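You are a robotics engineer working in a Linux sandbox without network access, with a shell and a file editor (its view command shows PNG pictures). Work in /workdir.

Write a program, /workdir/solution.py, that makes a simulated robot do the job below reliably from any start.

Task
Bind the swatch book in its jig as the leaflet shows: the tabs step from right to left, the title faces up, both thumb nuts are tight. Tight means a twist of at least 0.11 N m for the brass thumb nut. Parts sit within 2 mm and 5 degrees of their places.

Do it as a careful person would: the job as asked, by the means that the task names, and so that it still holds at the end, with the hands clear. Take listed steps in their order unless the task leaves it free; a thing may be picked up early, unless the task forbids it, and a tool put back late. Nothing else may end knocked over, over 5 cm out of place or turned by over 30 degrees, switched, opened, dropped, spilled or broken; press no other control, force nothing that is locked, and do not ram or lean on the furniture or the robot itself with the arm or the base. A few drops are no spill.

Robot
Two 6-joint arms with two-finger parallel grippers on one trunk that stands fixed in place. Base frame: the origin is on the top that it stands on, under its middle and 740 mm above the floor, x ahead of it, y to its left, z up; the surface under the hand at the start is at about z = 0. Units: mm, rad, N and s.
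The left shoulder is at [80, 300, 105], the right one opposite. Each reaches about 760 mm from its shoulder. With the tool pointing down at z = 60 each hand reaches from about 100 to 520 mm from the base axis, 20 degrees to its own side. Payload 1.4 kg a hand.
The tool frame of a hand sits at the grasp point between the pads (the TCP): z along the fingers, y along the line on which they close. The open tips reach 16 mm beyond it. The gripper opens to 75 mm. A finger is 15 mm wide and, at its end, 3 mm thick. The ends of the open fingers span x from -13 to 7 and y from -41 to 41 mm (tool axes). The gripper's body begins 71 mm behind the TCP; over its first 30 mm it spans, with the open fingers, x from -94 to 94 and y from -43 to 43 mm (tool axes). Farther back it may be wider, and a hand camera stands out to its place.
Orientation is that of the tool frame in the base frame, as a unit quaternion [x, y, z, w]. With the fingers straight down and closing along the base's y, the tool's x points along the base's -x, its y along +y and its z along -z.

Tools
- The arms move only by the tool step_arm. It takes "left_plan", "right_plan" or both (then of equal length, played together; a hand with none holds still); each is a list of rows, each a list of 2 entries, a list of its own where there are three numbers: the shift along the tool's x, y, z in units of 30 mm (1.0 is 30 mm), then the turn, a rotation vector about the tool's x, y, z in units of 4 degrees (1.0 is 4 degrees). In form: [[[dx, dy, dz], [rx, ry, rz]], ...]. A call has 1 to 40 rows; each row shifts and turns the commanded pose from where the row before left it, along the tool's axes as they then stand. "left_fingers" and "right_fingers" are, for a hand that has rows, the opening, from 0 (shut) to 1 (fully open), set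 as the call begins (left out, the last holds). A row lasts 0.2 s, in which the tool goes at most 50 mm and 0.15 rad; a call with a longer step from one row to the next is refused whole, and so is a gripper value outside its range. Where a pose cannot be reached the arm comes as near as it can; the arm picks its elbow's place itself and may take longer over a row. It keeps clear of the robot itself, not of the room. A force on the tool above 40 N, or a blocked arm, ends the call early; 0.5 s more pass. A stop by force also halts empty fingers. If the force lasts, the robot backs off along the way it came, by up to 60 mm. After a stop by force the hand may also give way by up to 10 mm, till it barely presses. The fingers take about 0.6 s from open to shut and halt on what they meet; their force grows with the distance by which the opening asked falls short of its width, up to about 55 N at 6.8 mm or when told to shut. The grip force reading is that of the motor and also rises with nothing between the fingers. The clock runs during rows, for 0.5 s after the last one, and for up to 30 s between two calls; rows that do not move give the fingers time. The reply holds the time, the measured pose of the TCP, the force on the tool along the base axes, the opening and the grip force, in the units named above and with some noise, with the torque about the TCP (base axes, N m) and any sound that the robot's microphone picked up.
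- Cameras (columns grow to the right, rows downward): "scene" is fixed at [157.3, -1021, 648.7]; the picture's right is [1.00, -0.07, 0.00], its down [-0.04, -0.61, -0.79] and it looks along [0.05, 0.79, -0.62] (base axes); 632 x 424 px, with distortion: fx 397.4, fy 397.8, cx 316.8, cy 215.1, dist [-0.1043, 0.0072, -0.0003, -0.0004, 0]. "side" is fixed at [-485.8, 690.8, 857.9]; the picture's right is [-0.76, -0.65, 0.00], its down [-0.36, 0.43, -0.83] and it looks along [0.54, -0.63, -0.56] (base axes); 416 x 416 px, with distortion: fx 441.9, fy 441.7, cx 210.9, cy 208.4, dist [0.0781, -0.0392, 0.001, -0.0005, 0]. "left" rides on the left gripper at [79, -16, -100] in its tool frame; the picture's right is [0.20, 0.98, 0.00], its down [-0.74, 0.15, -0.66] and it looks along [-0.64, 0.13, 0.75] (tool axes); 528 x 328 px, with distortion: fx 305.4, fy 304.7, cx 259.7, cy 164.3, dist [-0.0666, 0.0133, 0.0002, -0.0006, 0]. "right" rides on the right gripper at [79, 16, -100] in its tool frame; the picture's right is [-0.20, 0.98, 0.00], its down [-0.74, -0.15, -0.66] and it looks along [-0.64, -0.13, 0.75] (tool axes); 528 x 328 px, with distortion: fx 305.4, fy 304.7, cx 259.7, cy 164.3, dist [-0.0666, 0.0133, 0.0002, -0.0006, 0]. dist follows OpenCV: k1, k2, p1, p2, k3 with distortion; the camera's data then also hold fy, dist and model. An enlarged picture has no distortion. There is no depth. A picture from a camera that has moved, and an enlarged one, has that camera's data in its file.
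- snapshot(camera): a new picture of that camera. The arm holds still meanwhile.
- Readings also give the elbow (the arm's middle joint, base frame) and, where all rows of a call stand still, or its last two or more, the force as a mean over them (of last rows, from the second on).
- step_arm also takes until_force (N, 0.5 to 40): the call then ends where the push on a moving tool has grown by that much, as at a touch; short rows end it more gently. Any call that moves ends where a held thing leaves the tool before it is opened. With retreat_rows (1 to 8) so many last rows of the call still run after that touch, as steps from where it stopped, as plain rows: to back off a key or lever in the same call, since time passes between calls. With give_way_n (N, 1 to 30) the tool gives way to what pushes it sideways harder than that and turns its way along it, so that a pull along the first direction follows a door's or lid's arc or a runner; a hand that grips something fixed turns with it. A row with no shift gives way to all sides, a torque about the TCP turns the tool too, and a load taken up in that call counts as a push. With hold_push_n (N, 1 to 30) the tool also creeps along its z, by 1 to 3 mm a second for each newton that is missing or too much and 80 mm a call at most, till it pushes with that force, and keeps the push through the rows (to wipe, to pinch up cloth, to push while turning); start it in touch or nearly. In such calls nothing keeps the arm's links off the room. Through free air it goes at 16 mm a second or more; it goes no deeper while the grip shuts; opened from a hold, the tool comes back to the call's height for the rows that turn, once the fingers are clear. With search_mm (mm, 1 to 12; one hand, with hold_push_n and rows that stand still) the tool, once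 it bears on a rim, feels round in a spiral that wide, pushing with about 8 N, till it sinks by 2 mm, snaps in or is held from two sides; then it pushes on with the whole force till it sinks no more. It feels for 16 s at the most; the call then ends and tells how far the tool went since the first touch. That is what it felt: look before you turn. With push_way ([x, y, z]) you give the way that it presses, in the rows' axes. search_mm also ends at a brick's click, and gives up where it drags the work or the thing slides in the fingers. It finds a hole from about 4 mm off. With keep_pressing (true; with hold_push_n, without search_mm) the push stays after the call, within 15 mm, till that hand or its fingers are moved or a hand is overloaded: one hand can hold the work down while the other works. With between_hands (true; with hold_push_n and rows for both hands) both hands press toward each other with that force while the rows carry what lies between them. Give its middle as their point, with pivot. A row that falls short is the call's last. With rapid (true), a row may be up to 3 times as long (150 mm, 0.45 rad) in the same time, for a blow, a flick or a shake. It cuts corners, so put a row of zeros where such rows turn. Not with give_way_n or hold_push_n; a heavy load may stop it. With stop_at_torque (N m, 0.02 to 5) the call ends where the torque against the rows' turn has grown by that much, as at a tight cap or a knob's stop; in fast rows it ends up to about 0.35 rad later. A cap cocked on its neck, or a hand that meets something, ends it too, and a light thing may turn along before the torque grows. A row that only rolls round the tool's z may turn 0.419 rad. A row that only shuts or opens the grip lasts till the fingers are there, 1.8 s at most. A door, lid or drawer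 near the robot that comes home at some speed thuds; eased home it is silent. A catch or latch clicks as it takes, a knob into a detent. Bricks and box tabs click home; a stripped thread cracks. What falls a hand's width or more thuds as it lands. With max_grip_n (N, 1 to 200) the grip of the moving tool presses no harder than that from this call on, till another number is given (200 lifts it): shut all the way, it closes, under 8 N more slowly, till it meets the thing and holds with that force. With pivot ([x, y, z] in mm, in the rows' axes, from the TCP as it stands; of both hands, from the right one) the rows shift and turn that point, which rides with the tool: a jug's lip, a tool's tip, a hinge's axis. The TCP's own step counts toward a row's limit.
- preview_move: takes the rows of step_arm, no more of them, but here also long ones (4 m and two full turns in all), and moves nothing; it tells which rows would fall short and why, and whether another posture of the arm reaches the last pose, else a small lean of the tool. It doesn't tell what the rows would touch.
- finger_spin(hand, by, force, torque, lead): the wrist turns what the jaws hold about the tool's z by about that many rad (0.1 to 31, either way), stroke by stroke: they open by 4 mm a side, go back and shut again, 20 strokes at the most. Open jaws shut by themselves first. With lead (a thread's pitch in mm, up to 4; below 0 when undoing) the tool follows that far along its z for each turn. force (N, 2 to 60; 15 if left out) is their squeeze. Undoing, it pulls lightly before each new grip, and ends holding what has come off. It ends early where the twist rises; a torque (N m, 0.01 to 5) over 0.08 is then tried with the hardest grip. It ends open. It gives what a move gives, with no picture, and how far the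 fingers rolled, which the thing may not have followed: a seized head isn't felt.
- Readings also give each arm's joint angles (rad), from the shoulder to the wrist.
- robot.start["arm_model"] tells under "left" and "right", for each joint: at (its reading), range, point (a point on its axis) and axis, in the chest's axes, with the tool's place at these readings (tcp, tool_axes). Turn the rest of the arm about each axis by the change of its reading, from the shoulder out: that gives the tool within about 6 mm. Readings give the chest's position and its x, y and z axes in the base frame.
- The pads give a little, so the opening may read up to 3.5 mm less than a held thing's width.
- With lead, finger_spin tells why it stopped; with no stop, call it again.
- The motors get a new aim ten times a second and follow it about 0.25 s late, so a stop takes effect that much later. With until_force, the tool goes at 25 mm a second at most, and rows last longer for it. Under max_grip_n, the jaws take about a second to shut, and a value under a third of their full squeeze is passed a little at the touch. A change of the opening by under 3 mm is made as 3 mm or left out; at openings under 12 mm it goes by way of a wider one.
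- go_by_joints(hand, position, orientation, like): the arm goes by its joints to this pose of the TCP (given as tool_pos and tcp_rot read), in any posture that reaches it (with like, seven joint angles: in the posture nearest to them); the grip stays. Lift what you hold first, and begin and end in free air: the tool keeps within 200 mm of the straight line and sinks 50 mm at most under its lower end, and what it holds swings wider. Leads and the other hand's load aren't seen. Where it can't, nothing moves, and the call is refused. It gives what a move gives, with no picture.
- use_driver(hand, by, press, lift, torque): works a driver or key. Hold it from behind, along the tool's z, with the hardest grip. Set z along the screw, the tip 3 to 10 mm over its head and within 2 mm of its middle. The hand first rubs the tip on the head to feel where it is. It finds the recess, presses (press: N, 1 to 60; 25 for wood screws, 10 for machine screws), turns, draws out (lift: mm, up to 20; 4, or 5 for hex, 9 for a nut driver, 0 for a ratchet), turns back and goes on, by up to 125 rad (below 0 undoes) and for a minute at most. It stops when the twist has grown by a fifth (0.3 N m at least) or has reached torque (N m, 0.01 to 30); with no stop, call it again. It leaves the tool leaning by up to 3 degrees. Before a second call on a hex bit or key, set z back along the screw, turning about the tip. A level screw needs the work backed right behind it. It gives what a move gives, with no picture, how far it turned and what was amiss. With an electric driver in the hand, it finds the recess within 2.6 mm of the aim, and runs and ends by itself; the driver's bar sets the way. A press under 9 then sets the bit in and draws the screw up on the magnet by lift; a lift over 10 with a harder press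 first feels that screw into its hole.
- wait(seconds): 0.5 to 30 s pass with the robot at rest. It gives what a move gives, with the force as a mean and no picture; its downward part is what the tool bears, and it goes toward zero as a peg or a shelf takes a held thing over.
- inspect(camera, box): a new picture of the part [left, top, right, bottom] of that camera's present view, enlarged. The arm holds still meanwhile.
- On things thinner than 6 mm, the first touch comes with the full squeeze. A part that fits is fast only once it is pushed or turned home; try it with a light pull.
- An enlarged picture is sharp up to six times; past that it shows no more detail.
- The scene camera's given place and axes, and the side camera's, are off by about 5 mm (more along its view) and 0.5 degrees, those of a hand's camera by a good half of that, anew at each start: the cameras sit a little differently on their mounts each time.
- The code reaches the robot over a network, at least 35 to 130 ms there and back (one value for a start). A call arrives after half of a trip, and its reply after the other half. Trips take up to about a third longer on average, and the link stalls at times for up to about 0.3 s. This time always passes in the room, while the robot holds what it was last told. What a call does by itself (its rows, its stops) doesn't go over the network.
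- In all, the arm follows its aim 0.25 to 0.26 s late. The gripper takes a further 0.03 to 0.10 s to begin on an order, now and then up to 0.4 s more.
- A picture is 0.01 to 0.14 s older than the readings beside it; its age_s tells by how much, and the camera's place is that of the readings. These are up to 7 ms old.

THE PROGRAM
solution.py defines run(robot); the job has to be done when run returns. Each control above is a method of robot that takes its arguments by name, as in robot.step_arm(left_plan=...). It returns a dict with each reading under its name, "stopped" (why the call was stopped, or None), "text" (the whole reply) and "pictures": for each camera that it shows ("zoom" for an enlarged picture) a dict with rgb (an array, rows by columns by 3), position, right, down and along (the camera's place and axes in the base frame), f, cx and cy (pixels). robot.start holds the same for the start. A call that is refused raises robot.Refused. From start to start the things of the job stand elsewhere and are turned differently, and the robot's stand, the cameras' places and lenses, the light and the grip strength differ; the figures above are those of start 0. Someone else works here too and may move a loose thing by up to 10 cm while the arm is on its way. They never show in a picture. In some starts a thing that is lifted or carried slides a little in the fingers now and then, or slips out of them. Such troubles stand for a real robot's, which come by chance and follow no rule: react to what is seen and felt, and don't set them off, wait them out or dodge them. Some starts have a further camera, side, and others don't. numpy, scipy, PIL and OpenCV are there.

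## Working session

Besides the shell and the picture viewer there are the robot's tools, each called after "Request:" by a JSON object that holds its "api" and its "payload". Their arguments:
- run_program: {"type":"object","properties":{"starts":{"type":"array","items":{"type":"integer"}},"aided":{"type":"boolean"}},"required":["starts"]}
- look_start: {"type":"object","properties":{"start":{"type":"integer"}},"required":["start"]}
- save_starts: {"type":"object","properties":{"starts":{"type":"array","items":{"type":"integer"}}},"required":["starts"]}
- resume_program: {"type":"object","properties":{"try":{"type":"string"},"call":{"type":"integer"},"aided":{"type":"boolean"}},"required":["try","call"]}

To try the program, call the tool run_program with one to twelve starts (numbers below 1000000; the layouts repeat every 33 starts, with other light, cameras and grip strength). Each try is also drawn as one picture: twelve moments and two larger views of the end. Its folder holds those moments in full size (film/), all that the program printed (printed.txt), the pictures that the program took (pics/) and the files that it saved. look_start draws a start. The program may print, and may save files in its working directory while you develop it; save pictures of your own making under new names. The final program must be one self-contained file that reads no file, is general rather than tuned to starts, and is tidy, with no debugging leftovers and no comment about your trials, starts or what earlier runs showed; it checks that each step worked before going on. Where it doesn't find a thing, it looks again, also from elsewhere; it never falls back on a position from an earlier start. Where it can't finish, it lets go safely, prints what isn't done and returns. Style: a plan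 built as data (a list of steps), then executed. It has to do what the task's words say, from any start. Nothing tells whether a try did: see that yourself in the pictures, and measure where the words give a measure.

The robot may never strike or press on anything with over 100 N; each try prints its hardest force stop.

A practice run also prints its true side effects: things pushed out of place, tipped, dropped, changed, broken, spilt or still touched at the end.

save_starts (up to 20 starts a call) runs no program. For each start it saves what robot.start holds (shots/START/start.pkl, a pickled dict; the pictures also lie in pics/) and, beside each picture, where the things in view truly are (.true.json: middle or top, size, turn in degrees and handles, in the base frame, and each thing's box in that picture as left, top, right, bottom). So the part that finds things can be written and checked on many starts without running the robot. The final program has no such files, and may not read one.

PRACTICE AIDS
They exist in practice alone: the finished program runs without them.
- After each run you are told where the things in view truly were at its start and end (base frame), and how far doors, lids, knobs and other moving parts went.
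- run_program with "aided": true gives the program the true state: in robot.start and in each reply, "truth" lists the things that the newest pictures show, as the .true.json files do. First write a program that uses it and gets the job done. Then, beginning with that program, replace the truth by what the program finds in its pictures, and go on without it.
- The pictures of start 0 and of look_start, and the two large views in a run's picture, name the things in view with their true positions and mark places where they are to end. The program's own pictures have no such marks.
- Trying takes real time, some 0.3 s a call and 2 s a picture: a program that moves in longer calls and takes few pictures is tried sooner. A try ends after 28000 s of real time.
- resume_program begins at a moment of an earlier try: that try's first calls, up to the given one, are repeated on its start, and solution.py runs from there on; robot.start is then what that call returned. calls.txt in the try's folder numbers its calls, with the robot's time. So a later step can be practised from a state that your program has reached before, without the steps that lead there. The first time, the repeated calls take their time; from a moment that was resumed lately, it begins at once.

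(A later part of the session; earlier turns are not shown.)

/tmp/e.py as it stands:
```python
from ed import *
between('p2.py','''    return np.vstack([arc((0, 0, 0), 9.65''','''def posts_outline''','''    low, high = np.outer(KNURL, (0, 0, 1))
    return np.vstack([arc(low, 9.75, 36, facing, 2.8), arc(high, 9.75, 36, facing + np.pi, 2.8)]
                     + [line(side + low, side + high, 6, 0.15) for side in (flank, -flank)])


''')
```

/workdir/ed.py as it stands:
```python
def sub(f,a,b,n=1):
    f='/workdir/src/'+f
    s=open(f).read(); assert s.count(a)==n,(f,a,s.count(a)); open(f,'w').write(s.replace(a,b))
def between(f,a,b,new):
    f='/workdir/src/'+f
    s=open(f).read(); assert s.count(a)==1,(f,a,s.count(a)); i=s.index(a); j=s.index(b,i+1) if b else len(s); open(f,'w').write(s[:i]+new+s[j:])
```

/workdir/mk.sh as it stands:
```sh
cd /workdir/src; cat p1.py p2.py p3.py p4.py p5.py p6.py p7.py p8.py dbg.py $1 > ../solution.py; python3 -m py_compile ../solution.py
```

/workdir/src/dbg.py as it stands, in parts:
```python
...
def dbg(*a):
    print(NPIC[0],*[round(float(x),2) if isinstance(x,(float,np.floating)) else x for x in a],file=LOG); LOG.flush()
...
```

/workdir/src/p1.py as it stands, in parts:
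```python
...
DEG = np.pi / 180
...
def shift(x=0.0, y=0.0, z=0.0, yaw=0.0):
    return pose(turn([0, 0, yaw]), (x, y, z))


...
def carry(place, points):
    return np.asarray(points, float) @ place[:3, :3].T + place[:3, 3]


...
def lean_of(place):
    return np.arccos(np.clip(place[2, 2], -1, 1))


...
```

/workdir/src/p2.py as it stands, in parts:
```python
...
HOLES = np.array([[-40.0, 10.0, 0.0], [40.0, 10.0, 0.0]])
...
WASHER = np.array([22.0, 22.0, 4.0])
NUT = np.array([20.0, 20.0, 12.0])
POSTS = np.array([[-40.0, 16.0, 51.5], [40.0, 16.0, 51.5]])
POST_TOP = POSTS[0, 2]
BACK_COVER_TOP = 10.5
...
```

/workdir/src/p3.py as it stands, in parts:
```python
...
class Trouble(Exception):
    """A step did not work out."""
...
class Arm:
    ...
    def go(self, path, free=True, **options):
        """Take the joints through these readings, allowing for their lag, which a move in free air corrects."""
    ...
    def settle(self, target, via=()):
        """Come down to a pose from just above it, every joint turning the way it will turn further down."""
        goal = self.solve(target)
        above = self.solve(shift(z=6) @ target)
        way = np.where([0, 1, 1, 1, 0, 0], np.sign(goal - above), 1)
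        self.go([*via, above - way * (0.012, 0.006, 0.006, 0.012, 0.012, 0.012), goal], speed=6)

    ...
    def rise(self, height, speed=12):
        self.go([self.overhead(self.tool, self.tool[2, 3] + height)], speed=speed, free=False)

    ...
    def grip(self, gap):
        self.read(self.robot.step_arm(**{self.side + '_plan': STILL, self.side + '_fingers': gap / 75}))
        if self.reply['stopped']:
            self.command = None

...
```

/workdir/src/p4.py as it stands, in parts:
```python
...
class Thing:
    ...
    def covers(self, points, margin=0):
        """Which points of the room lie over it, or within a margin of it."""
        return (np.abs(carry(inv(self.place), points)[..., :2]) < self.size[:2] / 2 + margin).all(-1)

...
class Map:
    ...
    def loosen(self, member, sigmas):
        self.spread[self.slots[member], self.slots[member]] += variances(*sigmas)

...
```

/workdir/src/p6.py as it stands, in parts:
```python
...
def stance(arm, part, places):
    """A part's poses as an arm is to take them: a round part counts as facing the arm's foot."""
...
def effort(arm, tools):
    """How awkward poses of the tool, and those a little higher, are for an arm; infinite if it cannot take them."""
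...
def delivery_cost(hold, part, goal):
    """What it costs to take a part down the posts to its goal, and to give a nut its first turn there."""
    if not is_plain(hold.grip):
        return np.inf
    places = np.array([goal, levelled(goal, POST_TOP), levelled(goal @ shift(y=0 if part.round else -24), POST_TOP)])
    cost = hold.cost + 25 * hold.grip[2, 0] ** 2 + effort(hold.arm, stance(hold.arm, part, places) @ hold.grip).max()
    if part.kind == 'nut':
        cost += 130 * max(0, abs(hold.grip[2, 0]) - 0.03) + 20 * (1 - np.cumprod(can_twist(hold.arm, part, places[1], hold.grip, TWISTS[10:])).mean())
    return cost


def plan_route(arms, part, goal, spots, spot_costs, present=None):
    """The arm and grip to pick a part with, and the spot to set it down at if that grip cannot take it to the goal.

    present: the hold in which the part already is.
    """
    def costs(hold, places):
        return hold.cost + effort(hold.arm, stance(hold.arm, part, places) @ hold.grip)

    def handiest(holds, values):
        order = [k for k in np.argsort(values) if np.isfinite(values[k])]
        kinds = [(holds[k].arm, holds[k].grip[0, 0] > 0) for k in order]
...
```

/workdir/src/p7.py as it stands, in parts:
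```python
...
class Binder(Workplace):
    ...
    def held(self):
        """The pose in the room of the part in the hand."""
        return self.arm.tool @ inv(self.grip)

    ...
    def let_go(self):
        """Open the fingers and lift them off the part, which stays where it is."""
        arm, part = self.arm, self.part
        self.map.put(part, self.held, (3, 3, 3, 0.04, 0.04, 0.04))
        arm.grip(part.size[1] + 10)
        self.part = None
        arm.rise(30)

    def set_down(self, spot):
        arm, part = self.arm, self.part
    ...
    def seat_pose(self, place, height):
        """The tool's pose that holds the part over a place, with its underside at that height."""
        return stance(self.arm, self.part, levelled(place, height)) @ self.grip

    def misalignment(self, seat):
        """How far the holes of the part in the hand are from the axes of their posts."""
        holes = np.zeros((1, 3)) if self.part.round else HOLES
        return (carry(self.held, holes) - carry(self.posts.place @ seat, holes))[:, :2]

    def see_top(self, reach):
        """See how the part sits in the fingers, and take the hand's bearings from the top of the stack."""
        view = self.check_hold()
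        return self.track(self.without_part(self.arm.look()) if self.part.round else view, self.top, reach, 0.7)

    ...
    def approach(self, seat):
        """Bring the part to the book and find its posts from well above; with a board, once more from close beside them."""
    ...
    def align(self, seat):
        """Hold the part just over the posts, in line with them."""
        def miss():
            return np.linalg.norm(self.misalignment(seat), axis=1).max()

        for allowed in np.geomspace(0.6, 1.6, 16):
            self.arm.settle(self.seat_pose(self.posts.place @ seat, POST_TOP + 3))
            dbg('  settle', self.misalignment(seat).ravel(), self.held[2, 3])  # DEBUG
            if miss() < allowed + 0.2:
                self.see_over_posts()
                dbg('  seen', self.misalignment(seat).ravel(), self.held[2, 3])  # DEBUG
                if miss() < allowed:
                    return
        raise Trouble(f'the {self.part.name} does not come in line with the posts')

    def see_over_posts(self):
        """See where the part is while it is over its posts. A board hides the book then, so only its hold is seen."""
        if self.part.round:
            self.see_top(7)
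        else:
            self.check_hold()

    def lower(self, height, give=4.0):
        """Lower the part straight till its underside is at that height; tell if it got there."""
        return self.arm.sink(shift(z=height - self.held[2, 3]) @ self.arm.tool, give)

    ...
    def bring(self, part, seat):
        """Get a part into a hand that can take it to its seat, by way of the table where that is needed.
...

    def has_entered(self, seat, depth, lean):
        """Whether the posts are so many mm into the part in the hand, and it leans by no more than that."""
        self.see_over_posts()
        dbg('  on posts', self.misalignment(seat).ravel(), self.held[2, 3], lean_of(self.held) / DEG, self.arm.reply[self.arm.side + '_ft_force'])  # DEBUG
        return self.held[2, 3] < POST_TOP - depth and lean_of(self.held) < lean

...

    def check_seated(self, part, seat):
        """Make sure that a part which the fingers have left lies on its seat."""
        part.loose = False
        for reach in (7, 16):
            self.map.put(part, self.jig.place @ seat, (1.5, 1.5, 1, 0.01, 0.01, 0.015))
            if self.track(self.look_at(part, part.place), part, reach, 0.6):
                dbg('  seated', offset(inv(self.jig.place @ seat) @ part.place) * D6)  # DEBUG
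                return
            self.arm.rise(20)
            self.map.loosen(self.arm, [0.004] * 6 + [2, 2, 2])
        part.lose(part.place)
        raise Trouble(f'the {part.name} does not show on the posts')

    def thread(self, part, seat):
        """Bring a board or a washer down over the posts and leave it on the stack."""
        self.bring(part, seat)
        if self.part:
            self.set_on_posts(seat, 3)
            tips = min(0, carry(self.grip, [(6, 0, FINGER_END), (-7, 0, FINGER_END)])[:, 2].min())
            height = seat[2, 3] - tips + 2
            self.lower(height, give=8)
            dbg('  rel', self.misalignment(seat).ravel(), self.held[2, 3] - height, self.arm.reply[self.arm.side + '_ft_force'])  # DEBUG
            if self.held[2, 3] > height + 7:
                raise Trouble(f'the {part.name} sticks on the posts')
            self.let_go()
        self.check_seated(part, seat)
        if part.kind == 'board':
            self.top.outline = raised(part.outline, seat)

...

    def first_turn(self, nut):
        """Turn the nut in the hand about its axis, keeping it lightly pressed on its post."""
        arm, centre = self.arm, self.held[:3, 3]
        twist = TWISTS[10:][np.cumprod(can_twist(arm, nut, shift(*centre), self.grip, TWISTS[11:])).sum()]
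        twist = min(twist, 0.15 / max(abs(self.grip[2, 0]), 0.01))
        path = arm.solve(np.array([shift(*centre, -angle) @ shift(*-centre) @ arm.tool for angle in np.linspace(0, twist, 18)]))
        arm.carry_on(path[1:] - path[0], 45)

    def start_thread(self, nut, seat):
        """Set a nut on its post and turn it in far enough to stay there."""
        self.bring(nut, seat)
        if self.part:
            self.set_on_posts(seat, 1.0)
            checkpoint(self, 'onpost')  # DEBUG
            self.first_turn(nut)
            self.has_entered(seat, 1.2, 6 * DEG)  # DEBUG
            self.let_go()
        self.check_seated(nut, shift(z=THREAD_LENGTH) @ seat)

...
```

```bash
cd /workdir; cat >> /tmp/e.py <<'EOF'
sub('p2.py','''NUT = np.array([20.0, 20.0, 12.0])
''','''NUT = np.array([20.0, 20.0, 12.0])
KNURL = (2.4, 10.8)
''')
between('p7.py','''    def first_turn''','''    def start_thread''','')
between('p7.py','''        """Set a nut on its post and turn it in far enough''','''        self.check_seated(nut, shift(z=THREAD''','''        """Set a nut on the start of its post's thread."""
        self.bring(nut, seat)
        if self.part:
            self.set_on_posts(seat)
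            self.let_go()
''')
between('p7.py','''    def has_entered''','''    def check_seated''','''    def has_entered(self, seat, lean):
        """Whether the posts are in the holes of the part in the hand. A nut that is close enough centres itself."""
        self.see_over_posts()
        dbg('  on posts', self.misalignment(seat).ravel(), self.held[2, 3], lean_of(self.held) / DEG, self.arm.reply[self.arm.side + '_ft_force'])  # DEBUG
        if self.part.kind == 'nut':
            return self.miss(seat) < (3 if self.depth > 1.2 else 1.3)
        return self.depth > 3 and lean_of(self.held) < lean

    def has_caught(self):
        """Whether the hand holds a nut that would take the book along if it were lifted; a short, light pull tells."""
        arm, before = self.arm, self.arm.q
        if not (self.part and self.part.kind == 'nut' and abs(self.depth) < 5 and self.jig.covers(self.held[:3, 3])):
            return False
        arm.rise(8 + self.depth, speed=4)
        self.map.loosen(arm, [0.006] * 6 + [2, 2, 3])
        self.see_top(7)
        dbg('  pulled', self.depth, arm.reply[arm.side + '_ft_force'])  # DEBUG
        caught = self.depth > -3
        if caught:
            arm.go([before], speed=4, free=False)
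        return caught

    def set_on_posts(self, seat):
        """Get the part in the hand over the posts' ends."""
        for count, bias in enumerate((0, 0, 1.3, -1.3)):
            self.approach(seat)
            self.align(seat @ shift(x=0 if self.part.round else bias))
            self.lower(POST_TOP - 7)
            if self.has_entered(seat, (3 + count) * DEG) or self.has_caught():
                return
            self.arm.rise(14, speed=6)
        raise Trouble(f'the {self.part.name} does not go on the posts')

''')
sub('p7.py','self.set_on_posts(seat, 3)','self.set_on_posts(seat)')
between('p7.py','''        def miss():''','''        raise Trouble(f'the {self.part.name} does not come in line''','''        def is_in_line(allowed):
            return self.miss(seat) < allowed or self.part.round and self.depth > 1.2

        for allowed in np.geomspace(0.6, 1.6, 16):
            self.arm.settle(self.seat_pose(self.posts.place @ seat, POST_TOP + 3))
            dbg('  settle', self.misalignment(seat).ravel(), self.held[2, 3])  # DEBUG
            if is_in_line(allowed + 0.2):
                self.see_over_posts()
                dbg('  seen', self.misalignment(seat).ravel(), self.held[2, 3])  # DEBUG
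                if is_in_line(allowed):
                    return
''')
between('p7.py','''    def misalignment''','''    def see_top''','''    def misalignment(self, seat):  # DEBUG
        holes = np.zeros((1, 3)) if self.part.round else HOLES  # DEBUG
        return (carry(self.held, holes) - carry(self.posts.place @ seat, holes))[:, :2]  # DEBUG
    def miss(self, seat):
        """How far, at the most, a hole of the part in the hand is from the axis of its post."""
        holes = np.zeros((1, 3)) if self.part.round else HOLES
        return np.linalg.norm((carry(self.held, holes) - carry(self.posts.place @ seat, holes))[:, :2], axis=1).max()

    @property
    def depth(self):
        """How far the underside of the part in the hand is below the posts' ends."""
        return POST_TOP - self.held[2, 3]

''')
sub('p7.py','part, reach, 0.6):','part, reach, 0.75 if part.round else 0.6):')
sub('p7.py','''            self.part = None
        if arm and not arm.parked:''','''            self.part = None
        if self.part and self.has_caught():
            self.let_go()
        if arm and not arm.parked:''')
sub('p7.py',"if not (self.part and self.part.kind == 'nut' and","if not (self.part.kind == 'nut' and")
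between('p6.py','''    cost = hold.cost + 25 *''','''

def plan_route''','''    return hold.cost + 25 * hold.grip[2, 0] ** 2 + effort(hold.arm, stance(hold.arm, part, places) @ hold.grip).max()
''')
sub('p6.py','''to its goal, and to give a nut its first turn there.''','to its goal.')
EOF
cp /tmp/e.py e_.py; python3 e_.py; sh mk.sh e0.py; grep -n "track posts" runs/035_start53/log.txt | cut -c1-150; ls runs/035_start53/k*
```

```text
32:9   track posts [-0.26 -0.24 -0.17 -0.02  0.    0.16] 0.75 24 s0 sd [0.77 0.77 0.49] [0.32 0.45 0.44] 1 False
33:10   track posts [ 0.08 -0.1  -0.03  0.01  0.   -0.09] 0.91 29 s0 sd [0.77 0.77 0.49] [0.45 0.44 0.37] 1 True
35:11   track posts [-1.35 -0.43 -0.58 -0.11  0.06  0.08] 0.66 21 s2 sd [0.98 0.99 0.84] [0.39 0.41 0.72] 1 False
67:17   track posts [-0.82 -0.15 -0.24 -0.04  0.01  0.22] 1.00 32 s1 sd [0.77 0.77 0.5 ] [0.32 0.45 0.44] 1 True
68:18   track posts [ 0.38  0.38  0.28  0.04 -0.05  0.18] 1.00 32 s1 sd [0.53 0.6  0.48] [0.4  0.32 0.35] 1 True
70:19   track posts [-1.14 -0.77 -0.57 -0.14  0.1   0.13] 1.00 32 s2 sd [0.97 0.97 0.89] [0.4  0.32 0.71] 1 True
119:32   track posts [ 0.3   0.66  0.31  0.05 -0.01 -0.39] 1.00 32 s1 sd [0.77 0.77 0.49] [0.3  0.45 0.42] 1 True
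120:33   track posts [ 0.44  0.56  0.45  0.07 -0.07  0.3 ] 1.00 32 s2 sd [0.52 0.6  0.47] [0.38 0.32 0.34] 1 True
122:34   track posts [-0.85 -0.18  0.08 -0.02  0.06  0.11] 1.00 32 s1 sd [0.97 0.97 0.89] [0.38 0.32 0.69] 1 True
157:42   track posts [-0.18 -0.25 -0.47 -0.05 -0.01  0.05] 1.00 32 s1 sd [0.78 0.8  0.48] [0.48 0.46 0.36] 1 True
158:43   track posts [ 0.45  0.36  0.17  0.05 -0.04  0.08] 0.84 27 s1 sd [0.6  0.62 0.46] [0.55 0.33 0.28] 1 True
160:44   track posts [-0.19 -1.07 -1.12 -0.19  0.03  0.05] 1.00 32 s2 sd [0.87 0.92 0.79] [0.62 0.31 0.47] 1 True
runs/035_start53/k007.pkl
runs/035_start53/k008.pkl
runs/035_start53/k009.pkl
runs/035_start53/k010.pkl
runs/035_start53/k011.pkl
runs/035_start53/k012.pkl
runs/035_start53/k015.pkl
runs/035_start53/k016.pkl
runs/035_start53/k017.pkl
runs/035_start53/k018.pkl
runs/035_start53/k019.pkl
runs/035_start53/k020.pkl
runs/035_start53/k029.pkl
runs/035_start53/k031.pkl
runs/035_start53/k032.pkl
runs/035_start53/k033.pkl
runs/035_start53/k034.pkl
runs/035_start53/k037.pkl
runs/035_start53/k040.pkl
runs/035_start53/k041.pkl
runs/035_start53/k042.pkl
runs/035_start53/k043.pkl
runs/035_start53/k044.pkl
runs/035_start53/k045.pkl
```

Request:
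{"api": "run_program", "payload": {"starts": [67,68,69,70,71,72,73,74,75,86,93,97]}}

```text
start 67: the program ran to its end; ended at 2003 s after 966 calls; force stops 0; side effects: none; picture: runs/042_start67/film.png
truly, at the start (base frame, mm): black swatch board middle [252.0, -369.0, 14.0], turned -159.0 degrees; purple swatch board middle [254.0, 300.0, 14.0], turned 164.0 degrees; blue swatch board middle [399.0, -241.0, 14.0], turned 20.0 degrees; teal swatch board middle [425.0, 240.0, 14.0], turned -15.0 degrees; green swatch board middle [225.0, -287.0, 14.0], turned -161.0 degrees; yellow swatch board middle [277.0, 383.0, 14.0], turned 166.0 degrees; orange swatch board middle [426.0, -322.0, 14.0], turned 17.0 degrees; red swatch board middle [228.0, 206.0, 14.0], turned -18.0 degrees; white swatch board middle [284.0, -461.0, 14.0], turned 18.0 degrees; brown front cover middle [449.0, 329.0, 14.0], turned -18.0 degrees; silver washer middle [355.0, 177.0, 14.0], turned -106.0 degrees; silver washer middle [405.0, -414.0, 14.0], turned -71.0 degrees; brass thumb nut middle [408.0, -68.0, 6.0], turned 165.0 degrees; brass thumb nut middle [397.0, -136.0, 6.0], turned 108.0 degrees; slatted rest middle [340.0, 270.0, 6.0], turned -106.0 degrees; slatted rest middle [340.0, -345.0, 6.0], turned -71.0 degrees
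truly, at the end (base frame, mm): black swatch board middle [264.0, -20.0, 12.0], turned -90.0 degrees; purple swatch board middle [264.0, -19.0, 15.0], turned -90.0 degrees; blue swatch board middle [264.0, -19.0, 18.0], turned -90.0 degrees; teal swatch board middle [265.0, -20.0, 21.0], turned -90.0 degrees; green swatch board middle [263.0, -20.0, 24.0], turned -90.0 degrees; yellow swatch board middle [264.0, -19.0, 27.0], turned -90.0 degrees; orange swatch board middle [264.0, -20.0, 30.0], turned -89.0 degrees; red swatch board middle [263.0, -20.0, 33.0], turned -90.0 degrees; white swatch board middle [264.0, -19.0, 36.0], turned -90.0 degrees; brown front cover middle [270.0, -20.0, 39.0], turned -90.0 degrees; silver washer middle [280.0, -59.0, 43.0], turned -141.0 degrees; silver washer middle [280.0, 21.0, 43.0], turned 23.0 degrees; brass thumb nut middle [280.0, -60.0, 51.0], turned 170.0 degrees; brass thumb nut middle [280.0, 20.0, 51.0], turned 126.0 degrees; slatted rest middle [298.0, -412.0, 6.0], turned -25.0 degrees; slatted rest middle [339.0, 270.0, 6.0], turned -106.0 degrees
orange board, attempt 1: the right arm was stopped: stopped in row 7 (right hand): the held thing left the tool; the commanded pose is now the measured one
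orange board, attempt 2: the orange board does not go on the posts
The book is bound.

start 68: the program ran to its end; ended at 1882 s after 900 calls; force stops 0; side effects: none; picture: runs/042_start68/film.png
truly, at the start (base frame, mm): black swatch board middle [233.0, -277.0, 14.0], turned 177.0 degrees; purple swatch board middle [222.0, 267.0, 14.0], turned -173.0 degrees; blue swatch board middle [419.0, -217.0, 14.0], turned -4.0 degrees; teal swatch board middle [402.0, 278.0, 14.0], turned 8.0 degrees; green swatch board middle [240.0, -191.0, 14.0], turned 175.0 degrees; yellow swatch board middle [211.0, 352.0, 14.0], turned -171.0 degrees; orange swatch board middle [411.0, -303.0, 14.0], turned -7.0 degrees; red swatch board middle [235.0, 169.0, 14.0], turned 5.0 degrees; white swatch board middle [225.0, -375.0, 14.0], turned -6.0 degrees; brown front cover middle [390.0, 369.0, 14.0], turned 5.0 degrees; silver washer middle [363.0, 192.0, 14.0], turned -83.0 degrees; silver washer middle [355.0, -379.0, 14.0], turned -95.0 degrees; brass thumb nut middle [413.0, -60.0, 6.0], turned -6.0 degrees; brass thumb nut middle [379.0, -121.0, 6.0], turned -160.0 degrees; slatted rest middle [322.0, -290.0, 6.0], turned -95.0 degrees; slatted rest middle [312.0, 272.0, 6.0], turned -83.0 degrees
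truly, at the end (base frame, mm): black swatch board middle [264.0, -19.0, 12.0], turned -91.0 degrees; purple swatch board middle [264.0, -19.0, 15.0], turned -91.0 degrees; blue swatch board middle [265.0, -19.0, 18.0], turned -91.0 degrees; teal swatch board middle [264.0, -19.0, 21.0], turned -90.0 degrees; green swatch board middle [264.0, -19.0, 24.0], turned -91.0 degrees; yellow swatch board middle [264.0, -19.0, 27.0], turned -90.0 degrees; orange swatch board middle [264.0, -19.0, 30.0], turned -90.0 degrees; red swatch board middle [265.0, -19.0, 33.0], turned -91.0 degrees; white swatch board middle [265.0, -19.0, 36.0], turned -91.0 degrees; brown front cover middle [270.0, -19.0, 39.0], turned -90.0 degrees; silver washer middle [280.0, -59.0, 43.0], turned -127.0 degrees; silver washer middle [280.0, 20.0, 43.0], turned -25.0 degrees; brass thumb nut middle [280.0, 20.0, 51.0], turned 0.0 degrees; brass thumb nut middle [280.0, -60.0, 51.0], turned -159.0 degrees; slatted rest middle [312.0, 273.0, 6.0], turned -83.0 degrees; slatted rest middle [322.0, -290.0, 6.0], turned -95.0 degrees
blue board, attempt 1: the blue board is not where it was
second nut, attempt 1: the second nut is not where it was
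The book is bound.

start 69: the program ran to its end; ended at 1780 s after 943 calls; force stops 0; side effects: swatch back was pushed out of place; picture: runs/042_start69/film.png
truly, at the start (base frame, mm): black swatch board middle [236.0, -315.0, 14.0], turned -164.0 degrees; purple swatch board middle [236.0, 322.0, 14.0], turned 174.0 degrees; blue swatch board middle [393.0, -199.0, 14.0], turned 15.0 degrees; teal swatch board middle [414.0, 291.0, 14.0], turned -5.0 degrees; green swatch board middle [215.0, -232.0, 14.0], turned -166.0 degrees; yellow swatch board middle [245.0, 407.0, 14.0], turned 176.0 degrees; orange swatch board middle [414.0, -283.0, 14.0], turned 12.0 degrees; red swatch board middle [225.0, 224.0, 14.0], turned -8.0 degrees; white swatch board middle [260.0, -410.0, 14.0], turned 13.0 degrees; brown front cover middle [424.0, 382.0, 14.0], turned -8.0 degrees; silver washer middle [356.0, 217.0, 14.0], turned -96.0 degrees; silver washer middle [385.0, -373.0, 14.0], turned -76.0 degrees; brass thumb nut middle [435.0, 78.0, 6.0], turned 157.0 degrees; brass thumb nut middle [375.0, -16.0, 6.0], turned 18.0 degrees; slatted rest middle [325.0, 306.0, 6.0], turned -96.0 degrees; slatted rest middle [325.0, -299.0, 6.0], turned -76.0 degrees
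truly, at the end (base frame, mm): black swatch board middle [315.0, 67.0, 12.0], turned 97.0 degrees; purple swatch board middle [316.0, 67.0, 15.0], turned 97.0 degrees; blue swatch board middle [317.0, 67.0, 17.0], turned 97.0 degrees; teal swatch board middle [317.0, 67.0, 20.0], turned 97.0 degrees; green swatch board middle [318.0, 67.0, 23.0], turned 96.0 degrees; yellow swatch board middle [319.0, 67.0, 26.0], turned 96.0 degrees; orange swatch board middle [320.0, 67.0, 29.0], turned 96.0 degrees; red swatch board middle [320.0, 68.0, 32.0], turned 97.0 degrees; white swatch board middle [321.0, 68.0, 34.0], turned 97.0 degrees; brown front cover middle [317.0, 67.0, 39.0], turned 97.0 degrees; silver washer middle [303.0, 105.0, 45.0], turned 52.0 degrees; silver washer middle [313.0, 26.0, 45.0], turned 173.0 degrees; brass thumb nut middle [316.0, 26.0, 57.0], turned 84.0 degrees; brass thumb nut middle [144.0, -102.0, 6.0], turned 44.0 degrees; slatted rest middle [325.0, -299.0, 6.0], turned -76.0 degrees; slatted rest middle [325.0, 306.0, 6.0], turned -96.0 degrees
teal board, attempt 1: the teal board does not go on the posts
first nut, attempt 1: the first nut does not show on its post
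first nut, attempt 2: the first nut does not show on the posts
first nut, attempt 3: the book is not clear to see
first nut, attempt 4: the book is not clear to see
first nut, attempt 5: the book is not clear to see
first nut, attempt 6: the book is not clear to see
first nut, attempt 7: the book is not clear to see
first nut, attempt 8: the book is not clear to see
first nut, attempt 9: the book is not clear to see
first nut, attempt 10: the book is not clear to see
Not done: first nut, second nut

start 70: the program ran to its end; ended at 1884 s after 841 calls; force stops 0; side effects: none; picture: runs/042_start70/film.png
truly, at the start (base frame, mm): black swatch board middle [250.0, -519.0, 14.0], turned 178.0 degrees; purple swatch board middle [177.0, 100.0, 14.0], turned 156.0 degrees; blue swatch board middle [435.0, -459.0, 14.0], turned -3.0 degrees; teal swatch board middle [337.0, 17.0, 14.0], turned -23.0 degrees; green swatch board middle [257.0, -434.0, 14.0], turned 176.0 degrees; yellow swatch board middle [211.0, 179.0, 14.0], turned 158.0 degrees; orange swatch board middle [429.0, -545.0, 14.0], turned -6.0 degrees; red swatch board middle [138.0, 10.0, 14.0], turned -26.0 degrees; white swatch board middle [243.0, -617.0, 14.0], turned -5.0 degrees; brown front cover middle [374.0, 101.0, 14.0], turned -26.0 degrees; silver washer middle [260.0, -37.0, 14.0], turned -114.0 degrees; silver washer middle [373.0, -621.0, 14.0], turned -94.0 degrees; brass thumb nut middle [508.0, -212.0, 6.0], turned 168.0 degrees; brass thumb nut middle [378.0, -280.0, 6.0], turned 47.0 degrees; slatted rest middle [340.0, -532.0, 6.0], turned -94.0 degrees; slatted rest middle [257.0, 58.0, 6.0], turned -114.0 degrees
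truly, at the end (base frame, mm): black swatch board middle [264.0, -219.0, 12.0], turned -90.0 degrees; purple swatch board middle [264.0, -219.0, 15.0], turned -91.0 degrees; blue swatch board middle [265.0, -220.0, 18.0], turned -90.0 degrees; teal swatch board middle [265.0, -220.0, 21.0], turned -90.0 degrees; green swatch board middle [265.0, -220.0, 24.0], turned -90.0 degrees; yellow swatch board middle [264.0, -220.0, 27.0], turned -90.0 degrees; orange swatch board middle [265.0, -220.0, 30.0], turned -90.0 degrees; red swatch board middle [264.0, -219.0, 33.0], turned -90.0 degrees; white swatch board middle [264.0, -219.0, 36.0], turned -91.0 degrees; brown front cover middle [270.0, -219.0, 39.0], turned -91.0 degrees; silver washer middle [279.0, -261.0, 43.0], turned 179.0 degrees; silver washer middle [280.0, -180.0, 43.0], turned -21.0 degrees; brass thumb nut middle [280.0, -260.0, 51.0], turned 153.0 degrees; brass thumb nut middle [280.0, -180.0, 51.0], turned 59.0 degrees; slatted rest middle [338.0, -534.0, 6.0], turned -95.0 degrees; back cover middle [264.0, -220.0, 29.0], turned -90.0 degrees
The book is bound.

start 71: the program ran to its end; ended at 1805 s after 902 calls; force stops 0; side effects: none; picture: runs/042_start71/film.png
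truly, at the start (base frame, mm): black swatch board middle [197.0, -577.0, 14.0], turned -158.0 degrees; purple swatch board middle [208.0, 121.0, 14.0], turned 168.0 degrees; blue swatch board middle [340.0, -445.0, 14.0], turned 21.0 degrees; teal swatch board middle [382.0, 73.0, 14.0], turned -11.0 degrees; green swatch board middle [167.0, -497.0, 14.0], turned -160.0 degrees; yellow swatch board middle [225.0, 205.0, 14.0], turned 170.0 degrees; orange swatch board middle [370.0, -526.0, 14.0], turned 18.0 degrees; red swatch board middle [188.0, 25.0, 14.0], turned -14.0 degrees; white swatch board middle [232.0, -669.0, 14.0], turned 19.0 degrees; brown front cover middle [400.0, 163.0, 14.0], turned -14.0 degrees; silver washer middle [351.0, -618.0, 14.0], turned -70.0 degrees; brass thumb nut middle [464.0, -164.0, 6.0], turned -173.0 degrees; brass thumb nut middle [465.0, -232.0, 6.0], turned -152.0 degrees; back cover middle [264.0, -220.0, 30.0], turned -90.0 degrees; slatted rest middle [295.0, 97.0, 6.0], turned -102.0 degrees; leaflet middle [653.0, -152.0, 133.0], turned -90.0 degrees
truly, at the end (base frame, mm): black swatch board middle [310.0, -211.0, 14.0], turned -62.0 degrees; purple swatch board middle [311.0, -210.0, 17.0], turned -62.0 degrees; blue swatch board middle [311.0, -211.0, 20.0], turned -62.0 degrees; teal swatch board middle [311.0, -211.0, 22.0], turned -62.0 degrees; green swatch board middle [312.0, -211.0, 25.0], turned -63.0 degrees; yellow swatch board middle [312.0, -210.0, 28.0], turned -62.0 degrees; orange swatch board middle [313.0, -211.0, 31.0], turned -62.0 degrees; red swatch board middle [313.0, -211.0, 34.0], turned -62.0 degrees; white swatch board middle [314.0, -211.0, 37.0], turned -62.0 degrees; brown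 front cover middle [320.0, -208.0, 39.0], turned -62.0 degrees; silver washer middle [310.0, -169.0, 45.0], turned 35.0 degrees; brass thumb nut middle [311.0, -169.0, 56.0], turned -3.0 degrees; brass thumb nut middle [398.0, -159.0, 6.0], turned -142.0 degrees; slatted rest middle [284.0, -551.0, 6.0], turned -70.0 degrees; green furniture middle [220.0, 675.0, 6.0], turned -2.0 degrees; back cover middle [312.0, -211.0, 31.0], turned -62.0 degrees
first nut, attempt 1: the first nut is not where it was
first nut, attempt 2: the first nut does not show on its post
first nut, attempt 3: the first nut does not show on the posts
first nut, attempt 4: the book is not clear to see
first nut, attempt 5: the book is not clear to see
first nut, attempt 6: the book is not clear to see
first nut, attempt 7: the book is not clear to see
first nut, attempt 8: the book is not clear to see
first nut, attempt 9: the book is not clear to see
first nut, attempt 10: the book is not clear to see
Not done: first nut, second nut

start 72: the program ran to its end; ended at 1861 s after 894 calls; force stops 0; side effects: none; picture: runs/042_start72/film.png
truly, at the start (base frame, mm): black swatch board middle [201.0, -467.0, 14.0], turned 175.0 degrees; purple swatch board middle [165.0, 77.0, 14.0], turned -174.0 degrees; blue swatch board middle [389.0, -416.0, 14.0], turned -6.0 degrees; teal swatch board middle [345.0, 85.0, 14.0], turned 7.0 degrees; green swatch board middle [212.0, -382.0, 14.0], turned 173.0 degrees; yellow swatch board middle [155.0, 162.0, 14.0], turned -172.0 degrees; orange swatch board middle [378.0, -502.0, 14.0], turned -9.0 degrees; red swatch board middle [176.0, -21.0, 14.0], turned 4.0 degrees; white swatch board middle [189.0, -564.0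, 14.0], turned -8.0 degrees; brown front cover middle [335.0, 176.0, 14.0], turned 4.0 degrees; silver washer middle [304.0, 0.0, 14.0], turned -84.0 degrees; silver washer middle [319.0, -575.0, 14.0], turned -97.0 degrees; brass thumb nut middle [361.0, -156.0, 6.0], turned 55.0 degrees; brass thumb nut middle [342.0, -262.0, 6.0], turned 171.0 degrees; slatted rest middle [290.0, -484.0, 6.0], turned -97.0 degrees; slatted rest middle [255.0, 81.0, 6.0], turned -84.0 degrees
truly, at the end (base frame, mm): black swatch board middle [264.0, -219.0, 12.0], turned -90.0 degrees; purple swatch board middle [263.0, -220.0, 15.0], turned -90.0 degrees; blue swatch board middle [264.0, -219.0, 18.0], turned -90.0 degrees; teal swatch board middle [263.0, -219.0, 21.0], turned -90.0 degrees; green swatch board middle [264.0, -219.0, 24.0], turned -90.0 degrees; yellow swatch board middle [264.0, -219.0, 27.0], turned -91.0 degrees; orange swatch board middle [265.0, -220.0, 30.0], turned -90.0 degrees; red swatch board middle [265.0, -219.0, 33.0], turned -90.0 degrees; white swatch board middle [265.0, -220.0, 36.0], turned -90.0 degrees; brown front cover middle [271.0, -220.0, 39.0], turned -90.0 degrees; silver washer middle [279.0, -260.0, 43.0], turned -110.0 degrees; silver washer middle [280.0, -180.0, 43.0], turned 2.0 degrees; brass thumb nut middle [280.0, -260.0, 51.0], turned 43.0 degrees; brass thumb nut middle [280.0, -180.0, 51.0], turned -174.0 degrees; slatted rest middle [243.0, -511.0, 6.0], turned -65.0 degrees; green furniture middle [220.0, 675.0, 6.0], turned -2.0 degrees
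teal board, attempt 1: the teal board does not go on the posts
green board, attempt 1: the green board does not go on the posts
second nut, attempt 1: the second nut is not where it was
The book is bound.

start 73: the program ran to its end; ended at 1637 s after 864 calls; force stops 0; side effects: none; picture: runs/042_start73/film.png
truly, at the start (base frame, mm): black swatch board middle [173.0, -535.0, 14.0], turned 180.0 degrees; purple swatch board middle [241.0, 107.0, 14.0], turned 168.0 degrees; blue swatch board middle [356.0, -468.0, 14.0], turned -1.0 degrees; teal swatch board middle [414.0, 56.0, 14.0], turned -11.0 degrees; green swatch board middle [177.0, -449.0, 14.0], turned 178.0 degrees; yellow swatch board middle [259.0, 191.0, 14.0], turned 170.0 degrees; orange swatch board middle [353.0, -554.0, 14.0], turned -4.0 degrees; red swatch board middle [220.0, 11.0, 14.0], turned -14.0 degrees; white swatch board middle [169.0, -633.0, 14.0], turned -3.0 degrees; brown front cover middle [434.0, 146.0, 14.0], turned -14.0 degrees; silver washer middle [348.0, -11.0, 14.0], turned -102.0 degrees; silver washer middle [300.0, -632.0, 14.0], turned -92.0 degrees; brass thumb nut middle [447.0, -270.0, 6.0], turned -178.0 degrees; brass thumb nut middle [495.0, -398.0, 6.0], turned -19.0 degrees; back cover middle [264.0, -220.0, 30.0], turned -90.0 degrees; slatted rest middle [328.0, 82.0, 6.0], turned -102.0 degrees
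truly, at the end (base frame, mm): black swatch board middle [265.0, -220.0, 12.0], turned -90.0 degrees; purple swatch board middle [264.0, -221.0, 15.0], turned -90.0 degrees; blue swatch board middle [264.0, -220.0, 18.0], turned -90.0 degrees; teal swatch board middle [264.0, -220.0, 21.0], turned -90.0 degrees; green swatch board middle [265.0, -220.0, 24.0], turned -90.0 degrees; yellow swatch board middle [265.0, -220.0, 27.0], turned -90.0 degrees; orange swatch board middle [265.0, -220.0, 30.0], turned -90.0 degrees; red swatch board middle [264.0, -220.0, 33.0], turned -90.0 degrees; white swatch board middle [264.0, -220.0, 36.0], turned -90.0 degrees; brown front cover middle [270.0, -220.0, 39.0], turned -90.0 degrees; silver washer middle [280.0, -260.0, 42.0], turned -136.0 degrees; silver washer middle [276.0, -182.0, 50.0], turned -16.0 degrees; brass thumb nut middle [259.0, -193.0, 50.0], turned 89.0 degrees; brass thumb nut middle [395.0, -304.0, 6.0], turned -14.0 degrees; slatted rest middle [264.0, -545.0, 6.0], turned -92.0 degrees; green furniture middle [220.0, 675.0, 6.0], turned -2.0 degrees
first nut, attempt 1: the posts are not clear to see
first nut, attempt 2: the posts are not clear to see
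first nut, attempt 3: the first nut does not show on the posts
first nut, attempt 4: the first nut is not where it was
first nut, attempt 5: the first nut does not show on the posts
first nut, attempt 6: the posts are not clear to see
first nut, attempt 7: the posts are not clear to see
first nut, attempt 8: the posts are not clear to see
first nut, attempt 9: the posts are not clear to see
first nut, attempt 10: the posts are not clear to see
Not done: first nut, second nut

start 74: the program ran to its end; ended at 2138 s after 1019 calls; force stops 0; side effects: none; picture: runs/042_start74/film.png
truly, at the start (base frame, mm): black swatch board middle [133.0, -565.0, 14.0], turned -158.0 degrees; purple swatch board middle [228.0, 81.0, 14.0], turned 165.0 degrees; blue swatch board middle [278.0, -435.0, 14.0], turned 21.0 degrees; teal swatch board middle [399.0, 21.0, 14.0], turned -14.0 degrees; green swatch board middle [104.0, -484.0, 14.0], turned -160.0 degrees; yellow swatch board middle [251.0, 164.0, 14.0], turned 167.0 degrees; orange swatch board middle [307.0, -516.0, 14.0], turned 18.0 degrees; red swatch board middle [202.0, -14.0, 14.0], turned -17.0 degrees; white swatch board middle [166.0, -657.0, 14.0], turned 19.0 degrees; brown front cover middle [423.0, 110.0, 14.0], turned -17.0 degrees; silver washer middle [329.0, -43.0, 14.0], turned -105.0 degrees; silver washer middle [287.0, -608.0, 14.0], turned -70.0 degrees; brass thumb nut middle [394.0, -208.0, 6.0], turned -68.0 degrees; brass thumb nut middle [343.0, -215.0, 6.0], turned 136.0 degrees; back cover middle [264.0, -220.0, 30.0], turned -90.0 degrees; leaflet middle [645.0, -231.0, 133.0], turned -91.0 degrees
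truly, at the end (base frame, mm): black swatch board middle [263.0, -219.0, 12.0], turned -90.0 degrees; purple swatch board middle [264.0, -219.0, 15.0], turned -90.0 degrees; blue swatch board middle [264.0, -219.0, 18.0], turned -90.0 degrees; teal swatch board middle [264.0, -220.0, 21.0], turned -90.0 degrees; green swatch board middle [265.0, -219.0, 24.0], turned -90.0 degrees; yellow swatch board middle [265.0, -219.0, 27.0], turned -90.0 degrees; orange swatch board middle [263.0, -219.0, 30.0], turned -90.0 degrees; red swatch board middle [265.0, -220.0, 33.0], turned -90.0 degrees; white swatch board middle [264.0, -219.0, 36.0], turned -90.0 degrees; brown front cover middle [270.0, -220.0, 39.0], turned -90.0 degrees; silver washer middle [279.0, -260.0, 43.0], turned -141.0 degrees; silver washer middle [280.0, -180.0, 43.0], turned 6.0 degrees; brass thumb nut middle [280.0, -260.0, 51.0], turned -81.0 degrees; brass thumb nut middle [280.0, -180.0, 51.0], turned 146.0 degrees; slatted rest middle [220.0, -540.0, 6.0], turned -70.0 degrees; back cover middle [264.0, -220.0, 29.0], turned -90.0 degrees
orange board, attempt 1: the orange board does not go on the posts
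orange board, attempt 2: the orange board does not go on the posts
The book is bound.

start 75: the program ran to its end; ended at 2754 s after 1376 calls; force stops 0; side effects: none; picture: runs/042_start75/film.png
truly, at the start (base frame, mm): black swatch board middle [255.0, -372.0, 14.0], turned -172.0 degrees; purple swatch board middle [247.0, 191.0, 14.0], turned -161.0 degrees; blue swatch board middle [426.0, -278.0, 14.0], turned 7.0 degrees; teal swatch board middle [421.0, 239.0, 14.0], turned 20.0 degrees; green swatch board middle [245.0, -286.0, 14.0], turned -174.0 degrees; yellow swatch board middle [219.0, 273.0, 14.0], turned -159.0 degrees; orange swatch board middle [435.0, -364.0, 14.0], turned 4.0 degrees; red swatch board middle [279.0, 99.0, 14.0], turned 17.0 degrees; white swatch board middle [266.0, -469.0, 14.0], turned 5.0 degrees; brown front cover middle [391.0, 326.0, 14.0], turned 17.0 degrees; silver washer middle [400.0, 147.0, 14.0], turned -71.0 degrees; silver washer middle [394.0, -449.0, 14.0], turned -84.0 degrees; brass thumb nut middle [375.0, -57.0, 6.0], turned -57.0 degrees; brass thumb nut middle [430.0, -90.0, 6.0], turned 148.0 degrees; slatted rest middle [334.0, 215.0, 6.0], turned -71.0 degrees; slatted rest middle [345.0, -368.0, 6.0], turned -84.0 degrees
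truly, at the end (base frame, mm): black swatch board middle [260.0, -140.0, 14.0], turned -95.0 degrees; purple swatch board middle [259.0, -140.0, 17.0], turned -95.0 degrees; blue swatch board middle [259.0, -140.0, 20.0], turned -94.0 degrees; teal swatch board middle [260.0, -140.0, 23.0], turned -94.0 degrees; green swatch board middle [260.0, -140.0, 26.0], turned -94.0 degrees; yellow swatch board middle [260.0, -140.0, 29.0], turned -94.0 degrees; orange swatch board middle [259.0, -139.0, 32.0], turned -94.0 degrees; red swatch board middle [259.0, -139.0, 35.0], turned -94.0 degrees; white swatch board middle [260.0, -139.0, 38.0], turned -94.0 degrees; brown front cover middle [266.0, -140.0, 41.0], turned -95.0 degrees; silver washer middle [272.0, -180.0, 45.0], turned -109.0 degrees; silver washer middle [279.0, -101.0, 44.0], turned -18.0 degrees; brass thumb nut middle [279.0, -101.0, 52.0], turned -85.0 degrees; brass thumb nut middle [273.0, -180.0, 53.0], turned 120.0 degrees; slatted rest middle [345.0, -368.0, 6.0], turned -84.0 degrees; slatted rest middle [333.0, 213.0, 6.0], turned -71.0 degrees
teal board, attempt 1: the teal board does not go on the posts
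teal board, attempt 2: the teal board does not go on the posts
teal board, attempt 3: the teal board does not go on the posts
first nut, attempt 1: the first nut does not come tight on its washer
first nut, attempt 2: the first nut does not come tight on its washer
first nut, attempt 3: the first nut does not come tight on its washer
first nut, attempt 4: the first nut does not come tight on its washer
first nut, attempt 5: the first nut does not come tight on its washer
The book is bound.

start 86: the program ran to its end; ended at 1692 s after 856 calls; force stops 0; side effects: swatch back was pushed out of place; picture: runs/042_start86/film.png
truly, at the start (base frame, mm): black swatch board middle [527.0, -463.0, 14.0], turned -129.0 degrees; purple swatch board middle [165.0, 20.0, 14.0], turned -139.0 degrees; blue swatch board middle [591.0, -278.0, 14.0], turned 50.0 degrees; teal swatch board middle [308.0, 129.0, 14.0], turned 42.0 degrees; green swatch board middle [463.0, -406.0, 14.0], turned -131.0 degrees; yellow swatch board middle [108.0, 84.0, 14.0], turned -137.0 degrees; orange swatch board middle [655.0, -335.0, 14.0], turned 47.0 degrees; red swatch board middle [229.0, -54.0, 14.0], turned 39.0 degrees; white swatch board middle [601.0, -527.0, 14.0], turned 48.0 degrees; brown front cover middle [248.0, 198.0, 14.0], turned 39.0 degrees; silver washer middle [323.0, 36.0, 14.0], turned -49.0 degrees; silver washer middle [683.0, -426.0, 14.0], turned -41.0 degrees; brass thumb nut middle [443.0, -98.0, 6.0], turned -34.0 degrees; brass thumb nut middle [495.0, -199.0, 6.0], turned -99.0 degrees; binding post carton middle [339.0, 453.0, 30.0], turned -48.0 degrees; slatted rest middle [236.0, 74.0, 6.0], turned -49.0 degrees
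truly, at the end (base frame, mm): black swatch board middle [384.0, -150.0, 13.0], turned -54.0 degrees; purple swatch board middle [385.0, -150.0, 16.0], turned -54.0 degrees; blue swatch board middle [385.0, -149.0, 19.0], turned -55.0 degrees; teal swatch board middle [385.0, -149.0, 22.0], turned -54.0 degrees; green swatch board middle [386.0, -149.0, 25.0], turned -54.0 degrees; yellow swatch board middle [387.0, -148.0, 28.0], turned -54.0 degrees; orange swatch board middle [387.0, -147.0, 30.0], turned -54.0 degrees; red swatch board middle [388.0, -147.0, 33.0], turned -55.0 degrees; white swatch board middle [388.0, -146.0, 36.0], turned -55.0 degrees; brown front cover middle [394.0, -142.0, 38.0], turned -55.0 degrees; silver washer middle [379.0, -103.0, 38.0], turned -78.0 degrees; silver washer middle [425.0, -169.0, 41.0], turned -28.0 degrees; brass thumb nut middle [452.0, -215.0, 6.0], turned 36.0 degrees; brass thumb nut middle [380.0, -102.0, 47.0], turned -150.0 degrees; binding post carton middle [339.0, 453.0, 30.0], turned -48.0 degrees; spare type carton middle [88.0, 697.0, 25.0], turned -49.0 degrees
teal board, attempt 1: the teal board sticks on the posts
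teal board, attempt 2: the teal board sticks on the posts
yellow board, attempt 1: the posts are not clear to see
yellow board, attempt 2: the posts are not clear to see
orange board, attempt 1: the fingers missed the orange board
orange board, attempt 2: the right arm cannot reach that far
first nut, attempt 1: the first nut does not show on its post
first nut, attempt 2: the first nut does not show on the posts
first nut, attempt 3: no arm can bring the first nut to the jig
first nut, attempt 4: no arm can bring the first nut to the jig
first nut, attempt 5: no arm can bring the first nut to the jig
first nut, attempt 6: no arm can bring the first nut to the jig
first nut, attempt 7: no arm can bring the first nut to the jig
first nut, attempt 8: no arm can bring the first nut to the jig
first nut, attempt 9: no arm can bring the first nut to the jig
first nut, attempt 10: no arm can bring the first nut to the jig
Not done: first nut, second nut

start 93: the program ran to its end; ended at 2883 s after 1518 calls; force stops 0; side effects: swatch back was pushed out of place; picture: runs/042_start93/film.png
truly, at the start (base frame, mm): black swatch board middle [230.0, -270.0, 14.0], turned -174.0 degrees; purple swatch board middle [252.0, 345.0, 14.0], turned 168.0 degrees; blue swatch board middle [404.0, -184.0, 14.0], turned 5.0 degrees; teal swatch board middle [425.0, 295.0, 14.0], turned -11.0 degrees; green swatch board middle [224.0, -184.0, 14.0], turned -176.0 degrees; yellow swatch board middle [269.0, 429.0, 14.0], turned 170.0 degrees; orange swatch board middle [410.0, -269.0, 14.0], turned 2.0 degrees; red swatch board middle [231.0, 249.0, 14.0], turned -14.0 degrees; white swatch board middle [237.0, -368.0, 14.0], turned 3.0 degrees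; brown front cover middle [444.0, 385.0, 14.0], turned -14.0 degrees; silver washer middle [359.0, 228.0, 14.0], turned -102.0 degrees; silver washer middle [366.0, -353.0, 14.0], turned -86.0 degrees; brass thumb nut middle [504.0, 5.0, 6.0], turned -105.0 degrees; brass thumb nut middle [382.0, 45.0, 6.0], turned 38.0 degrees; slatted rest middle [338.0, 320.0, 6.0], turned -102.0 degrees; slatted rest middle [320.0, -270.0, 6.0], turned -86.0 degrees
truly, at the end (base frame, mm): black swatch board middle [316.0, 35.0, 13.0], turned -63.0 degrees; purple swatch board middle [315.0, 35.0, 16.0], turned -63.0 degrees; blue swatch board middle [317.0, 35.0, 19.0], turned -63.0 degrees; teal swatch board middle [317.0, 35.0, 22.0], turned -63.0 degrees; green swatch board middle [317.0, 34.0, 25.0], turned -63.0 degrees; yellow swatch board middle [318.0, 35.0, 27.0], turned -63.0 degrees; orange swatch board middle [319.0, 35.0, 30.0], turned -63.0 degrees; red swatch board middle [319.0, 35.0, 33.0], turned -63.0 degrees; white swatch board middle [319.0, 34.0, 36.0], turned -64.0 degrees; brown front cover middle [324.0, 37.0, 39.0], turned -64.0 degrees; silver washer middle [352.0, 6.0, 38.0], turned -114.0 degrees; silver washer middle [316.0, 77.0, 44.0], turned 15.0 degrees; brass thumb nut middle [140.0, 97.0, 6.0], turned -48.0 degrees; brass thumb nut middle [317.0, 78.0, 56.0], turned 49.0 degrees; slatted rest middle [319.0, -277.0, 6.0], turned -87.0 degrees; slatted rest middle [338.0, 316.0, 6.0], turned -102.0 degrees
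teal board, attempt 1: the teal board does not go on the posts
teal board, attempt 2: the teal board does not go on the posts
teal board, attempt 3: the teal board does not go on the posts
teal board, attempt 4: the teal board does not go on the posts
orange board, attempt 1: the orange board does not go on the posts
orange board, attempt 2: the orange board does not go on the posts
front cover, attempt 1: the front cover is not to be seen
first nut, attempt 1: the first nut does not show on its post
first nut, attempt 2: the first nut does not show on the posts
first nut, attempt 3: the book is not clear to see
first nut, attempt 4: the book is not clear to see
first nut, attempt 5: the book is not clear to see
first nut, attempt 6: the book is not clear to see
first nut, attempt 7: the book is not clear to see
first nut, attempt 8: the book is not clear to see
first nut, attempt 9: the book is not clear to see
first nut, attempt 10: the book is not clear to see
Not done: first nut, second nut

start 97: the program ran to its end; ended at 1663 s after 863 calls; force stops 0; side effects: swatch back was pushed out of place; picture: runs/042_start97/film.png
truly, at the start (base frame, mm): black swatch board middle [43.0, -544.0, 14.0], turned -170.0 degrees; purple swatch board middle [171.0, 35.0, 14.0], turned -171.0 degrees; blue swatch board middle [211.0, -445.0, 14.0], turned 9.0 degrees; teal swatch board middle [351.0, 51.0, 14.0], turned 10.0 degrees; green swatch board middle [31.0, -459.0, 14.0], turned -172.0 degrees; yellow swatch board middle [158.0, 120.0, 14.0], turned -169.0 degrees; orange swatch board middle [222.0, -530.0, 14.0], turned 6.0 degrees; red swatch board middle [186.0, -62.0, 14.0], turned 7.0 degrees; white swatch board middle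 [57.0, -641.0, 14.0], turned 7.0 degrees; brown front cover middle [337.0, 142.0, 14.0], turned 7.0 degrees; silver washer middle [314.0, -35.0, 14.0], turned -81.0 degrees; silver washer middle [185.0, -616.0, 14.0], turned -82.0 degrees; brass thumb nut middle [350.0, -159.0, 6.0], turned 72.0 degrees; brass thumb nut middle [300.0, -202.0, 6.0], turned -115.0 degrees; leaflet middle [549.0, -221.0, 133.0], turned -90.0 degrees; binding post carton middle [610.0, 230.0, 30.0], turned -93.0 degrees
truly, at the end (base frame, mm): black swatch board middle [242.0, -124.0, 13.0], turned 76.0 degrees; purple swatch board middle [242.0, -125.0, 16.0], turned 76.0 degrees; blue swatch board middle [243.0, -125.0, 19.0], turned 76.0 degrees; teal swatch board middle [244.0, -126.0, 22.0], turned 76.0 degrees; green swatch board middle [244.0, -126.0, 25.0], turned 76.0 degrees; yellow swatch board middle [245.0, -126.0, 28.0], turned 76.0 degrees; orange swatch board middle [246.0, -126.0, 31.0], turned 76.0 degrees; red swatch board middle [246.0, -126.0, 33.0], turned 76.0 degrees; white swatch board middle [247.0, -127.0, 36.0], turned 76.0 degrees; brown front cover middle [242.0, -126.0, 41.0], turned 76.0 degrees; silver washer middle [242.0, -85.0, 48.0], turned 65.0 degrees; silver washer middle [223.0, -162.0, 44.0], turned 177.0 degrees; brass thumb nut middle [320.0, -252.0, 6.0], turned 55.0 degrees; brass thumb nut middle [224.0, -163.0, 53.0], turned 149.0 degrees; slatted rest middle [133.0, -537.0, 6.0], turned -82.0 degrees; green furniture middle [120.0, 675.0, 6.0], turned -2.0 degrees
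green board, attempt 1: the right arm fell short
first nut, attempt 1: the first nut does not show on its post
first nut, attempt 2: the first nut does not show on the posts
first nut, attempt 3: the book is not clear to see
first nut, attempt 4: the book is not clear to see
first nut, attempt 5: the book is not clear to see
first nut, attempt 6: the book is not clear to see
first nut, attempt 7: the book is not clear to see
first nut, attempt 8: the book is not clear to see
first nut, attempt 9: the book is not clear to see
first nut, attempt 10: the book is not clear to see
Not done: first nut, second nut
```

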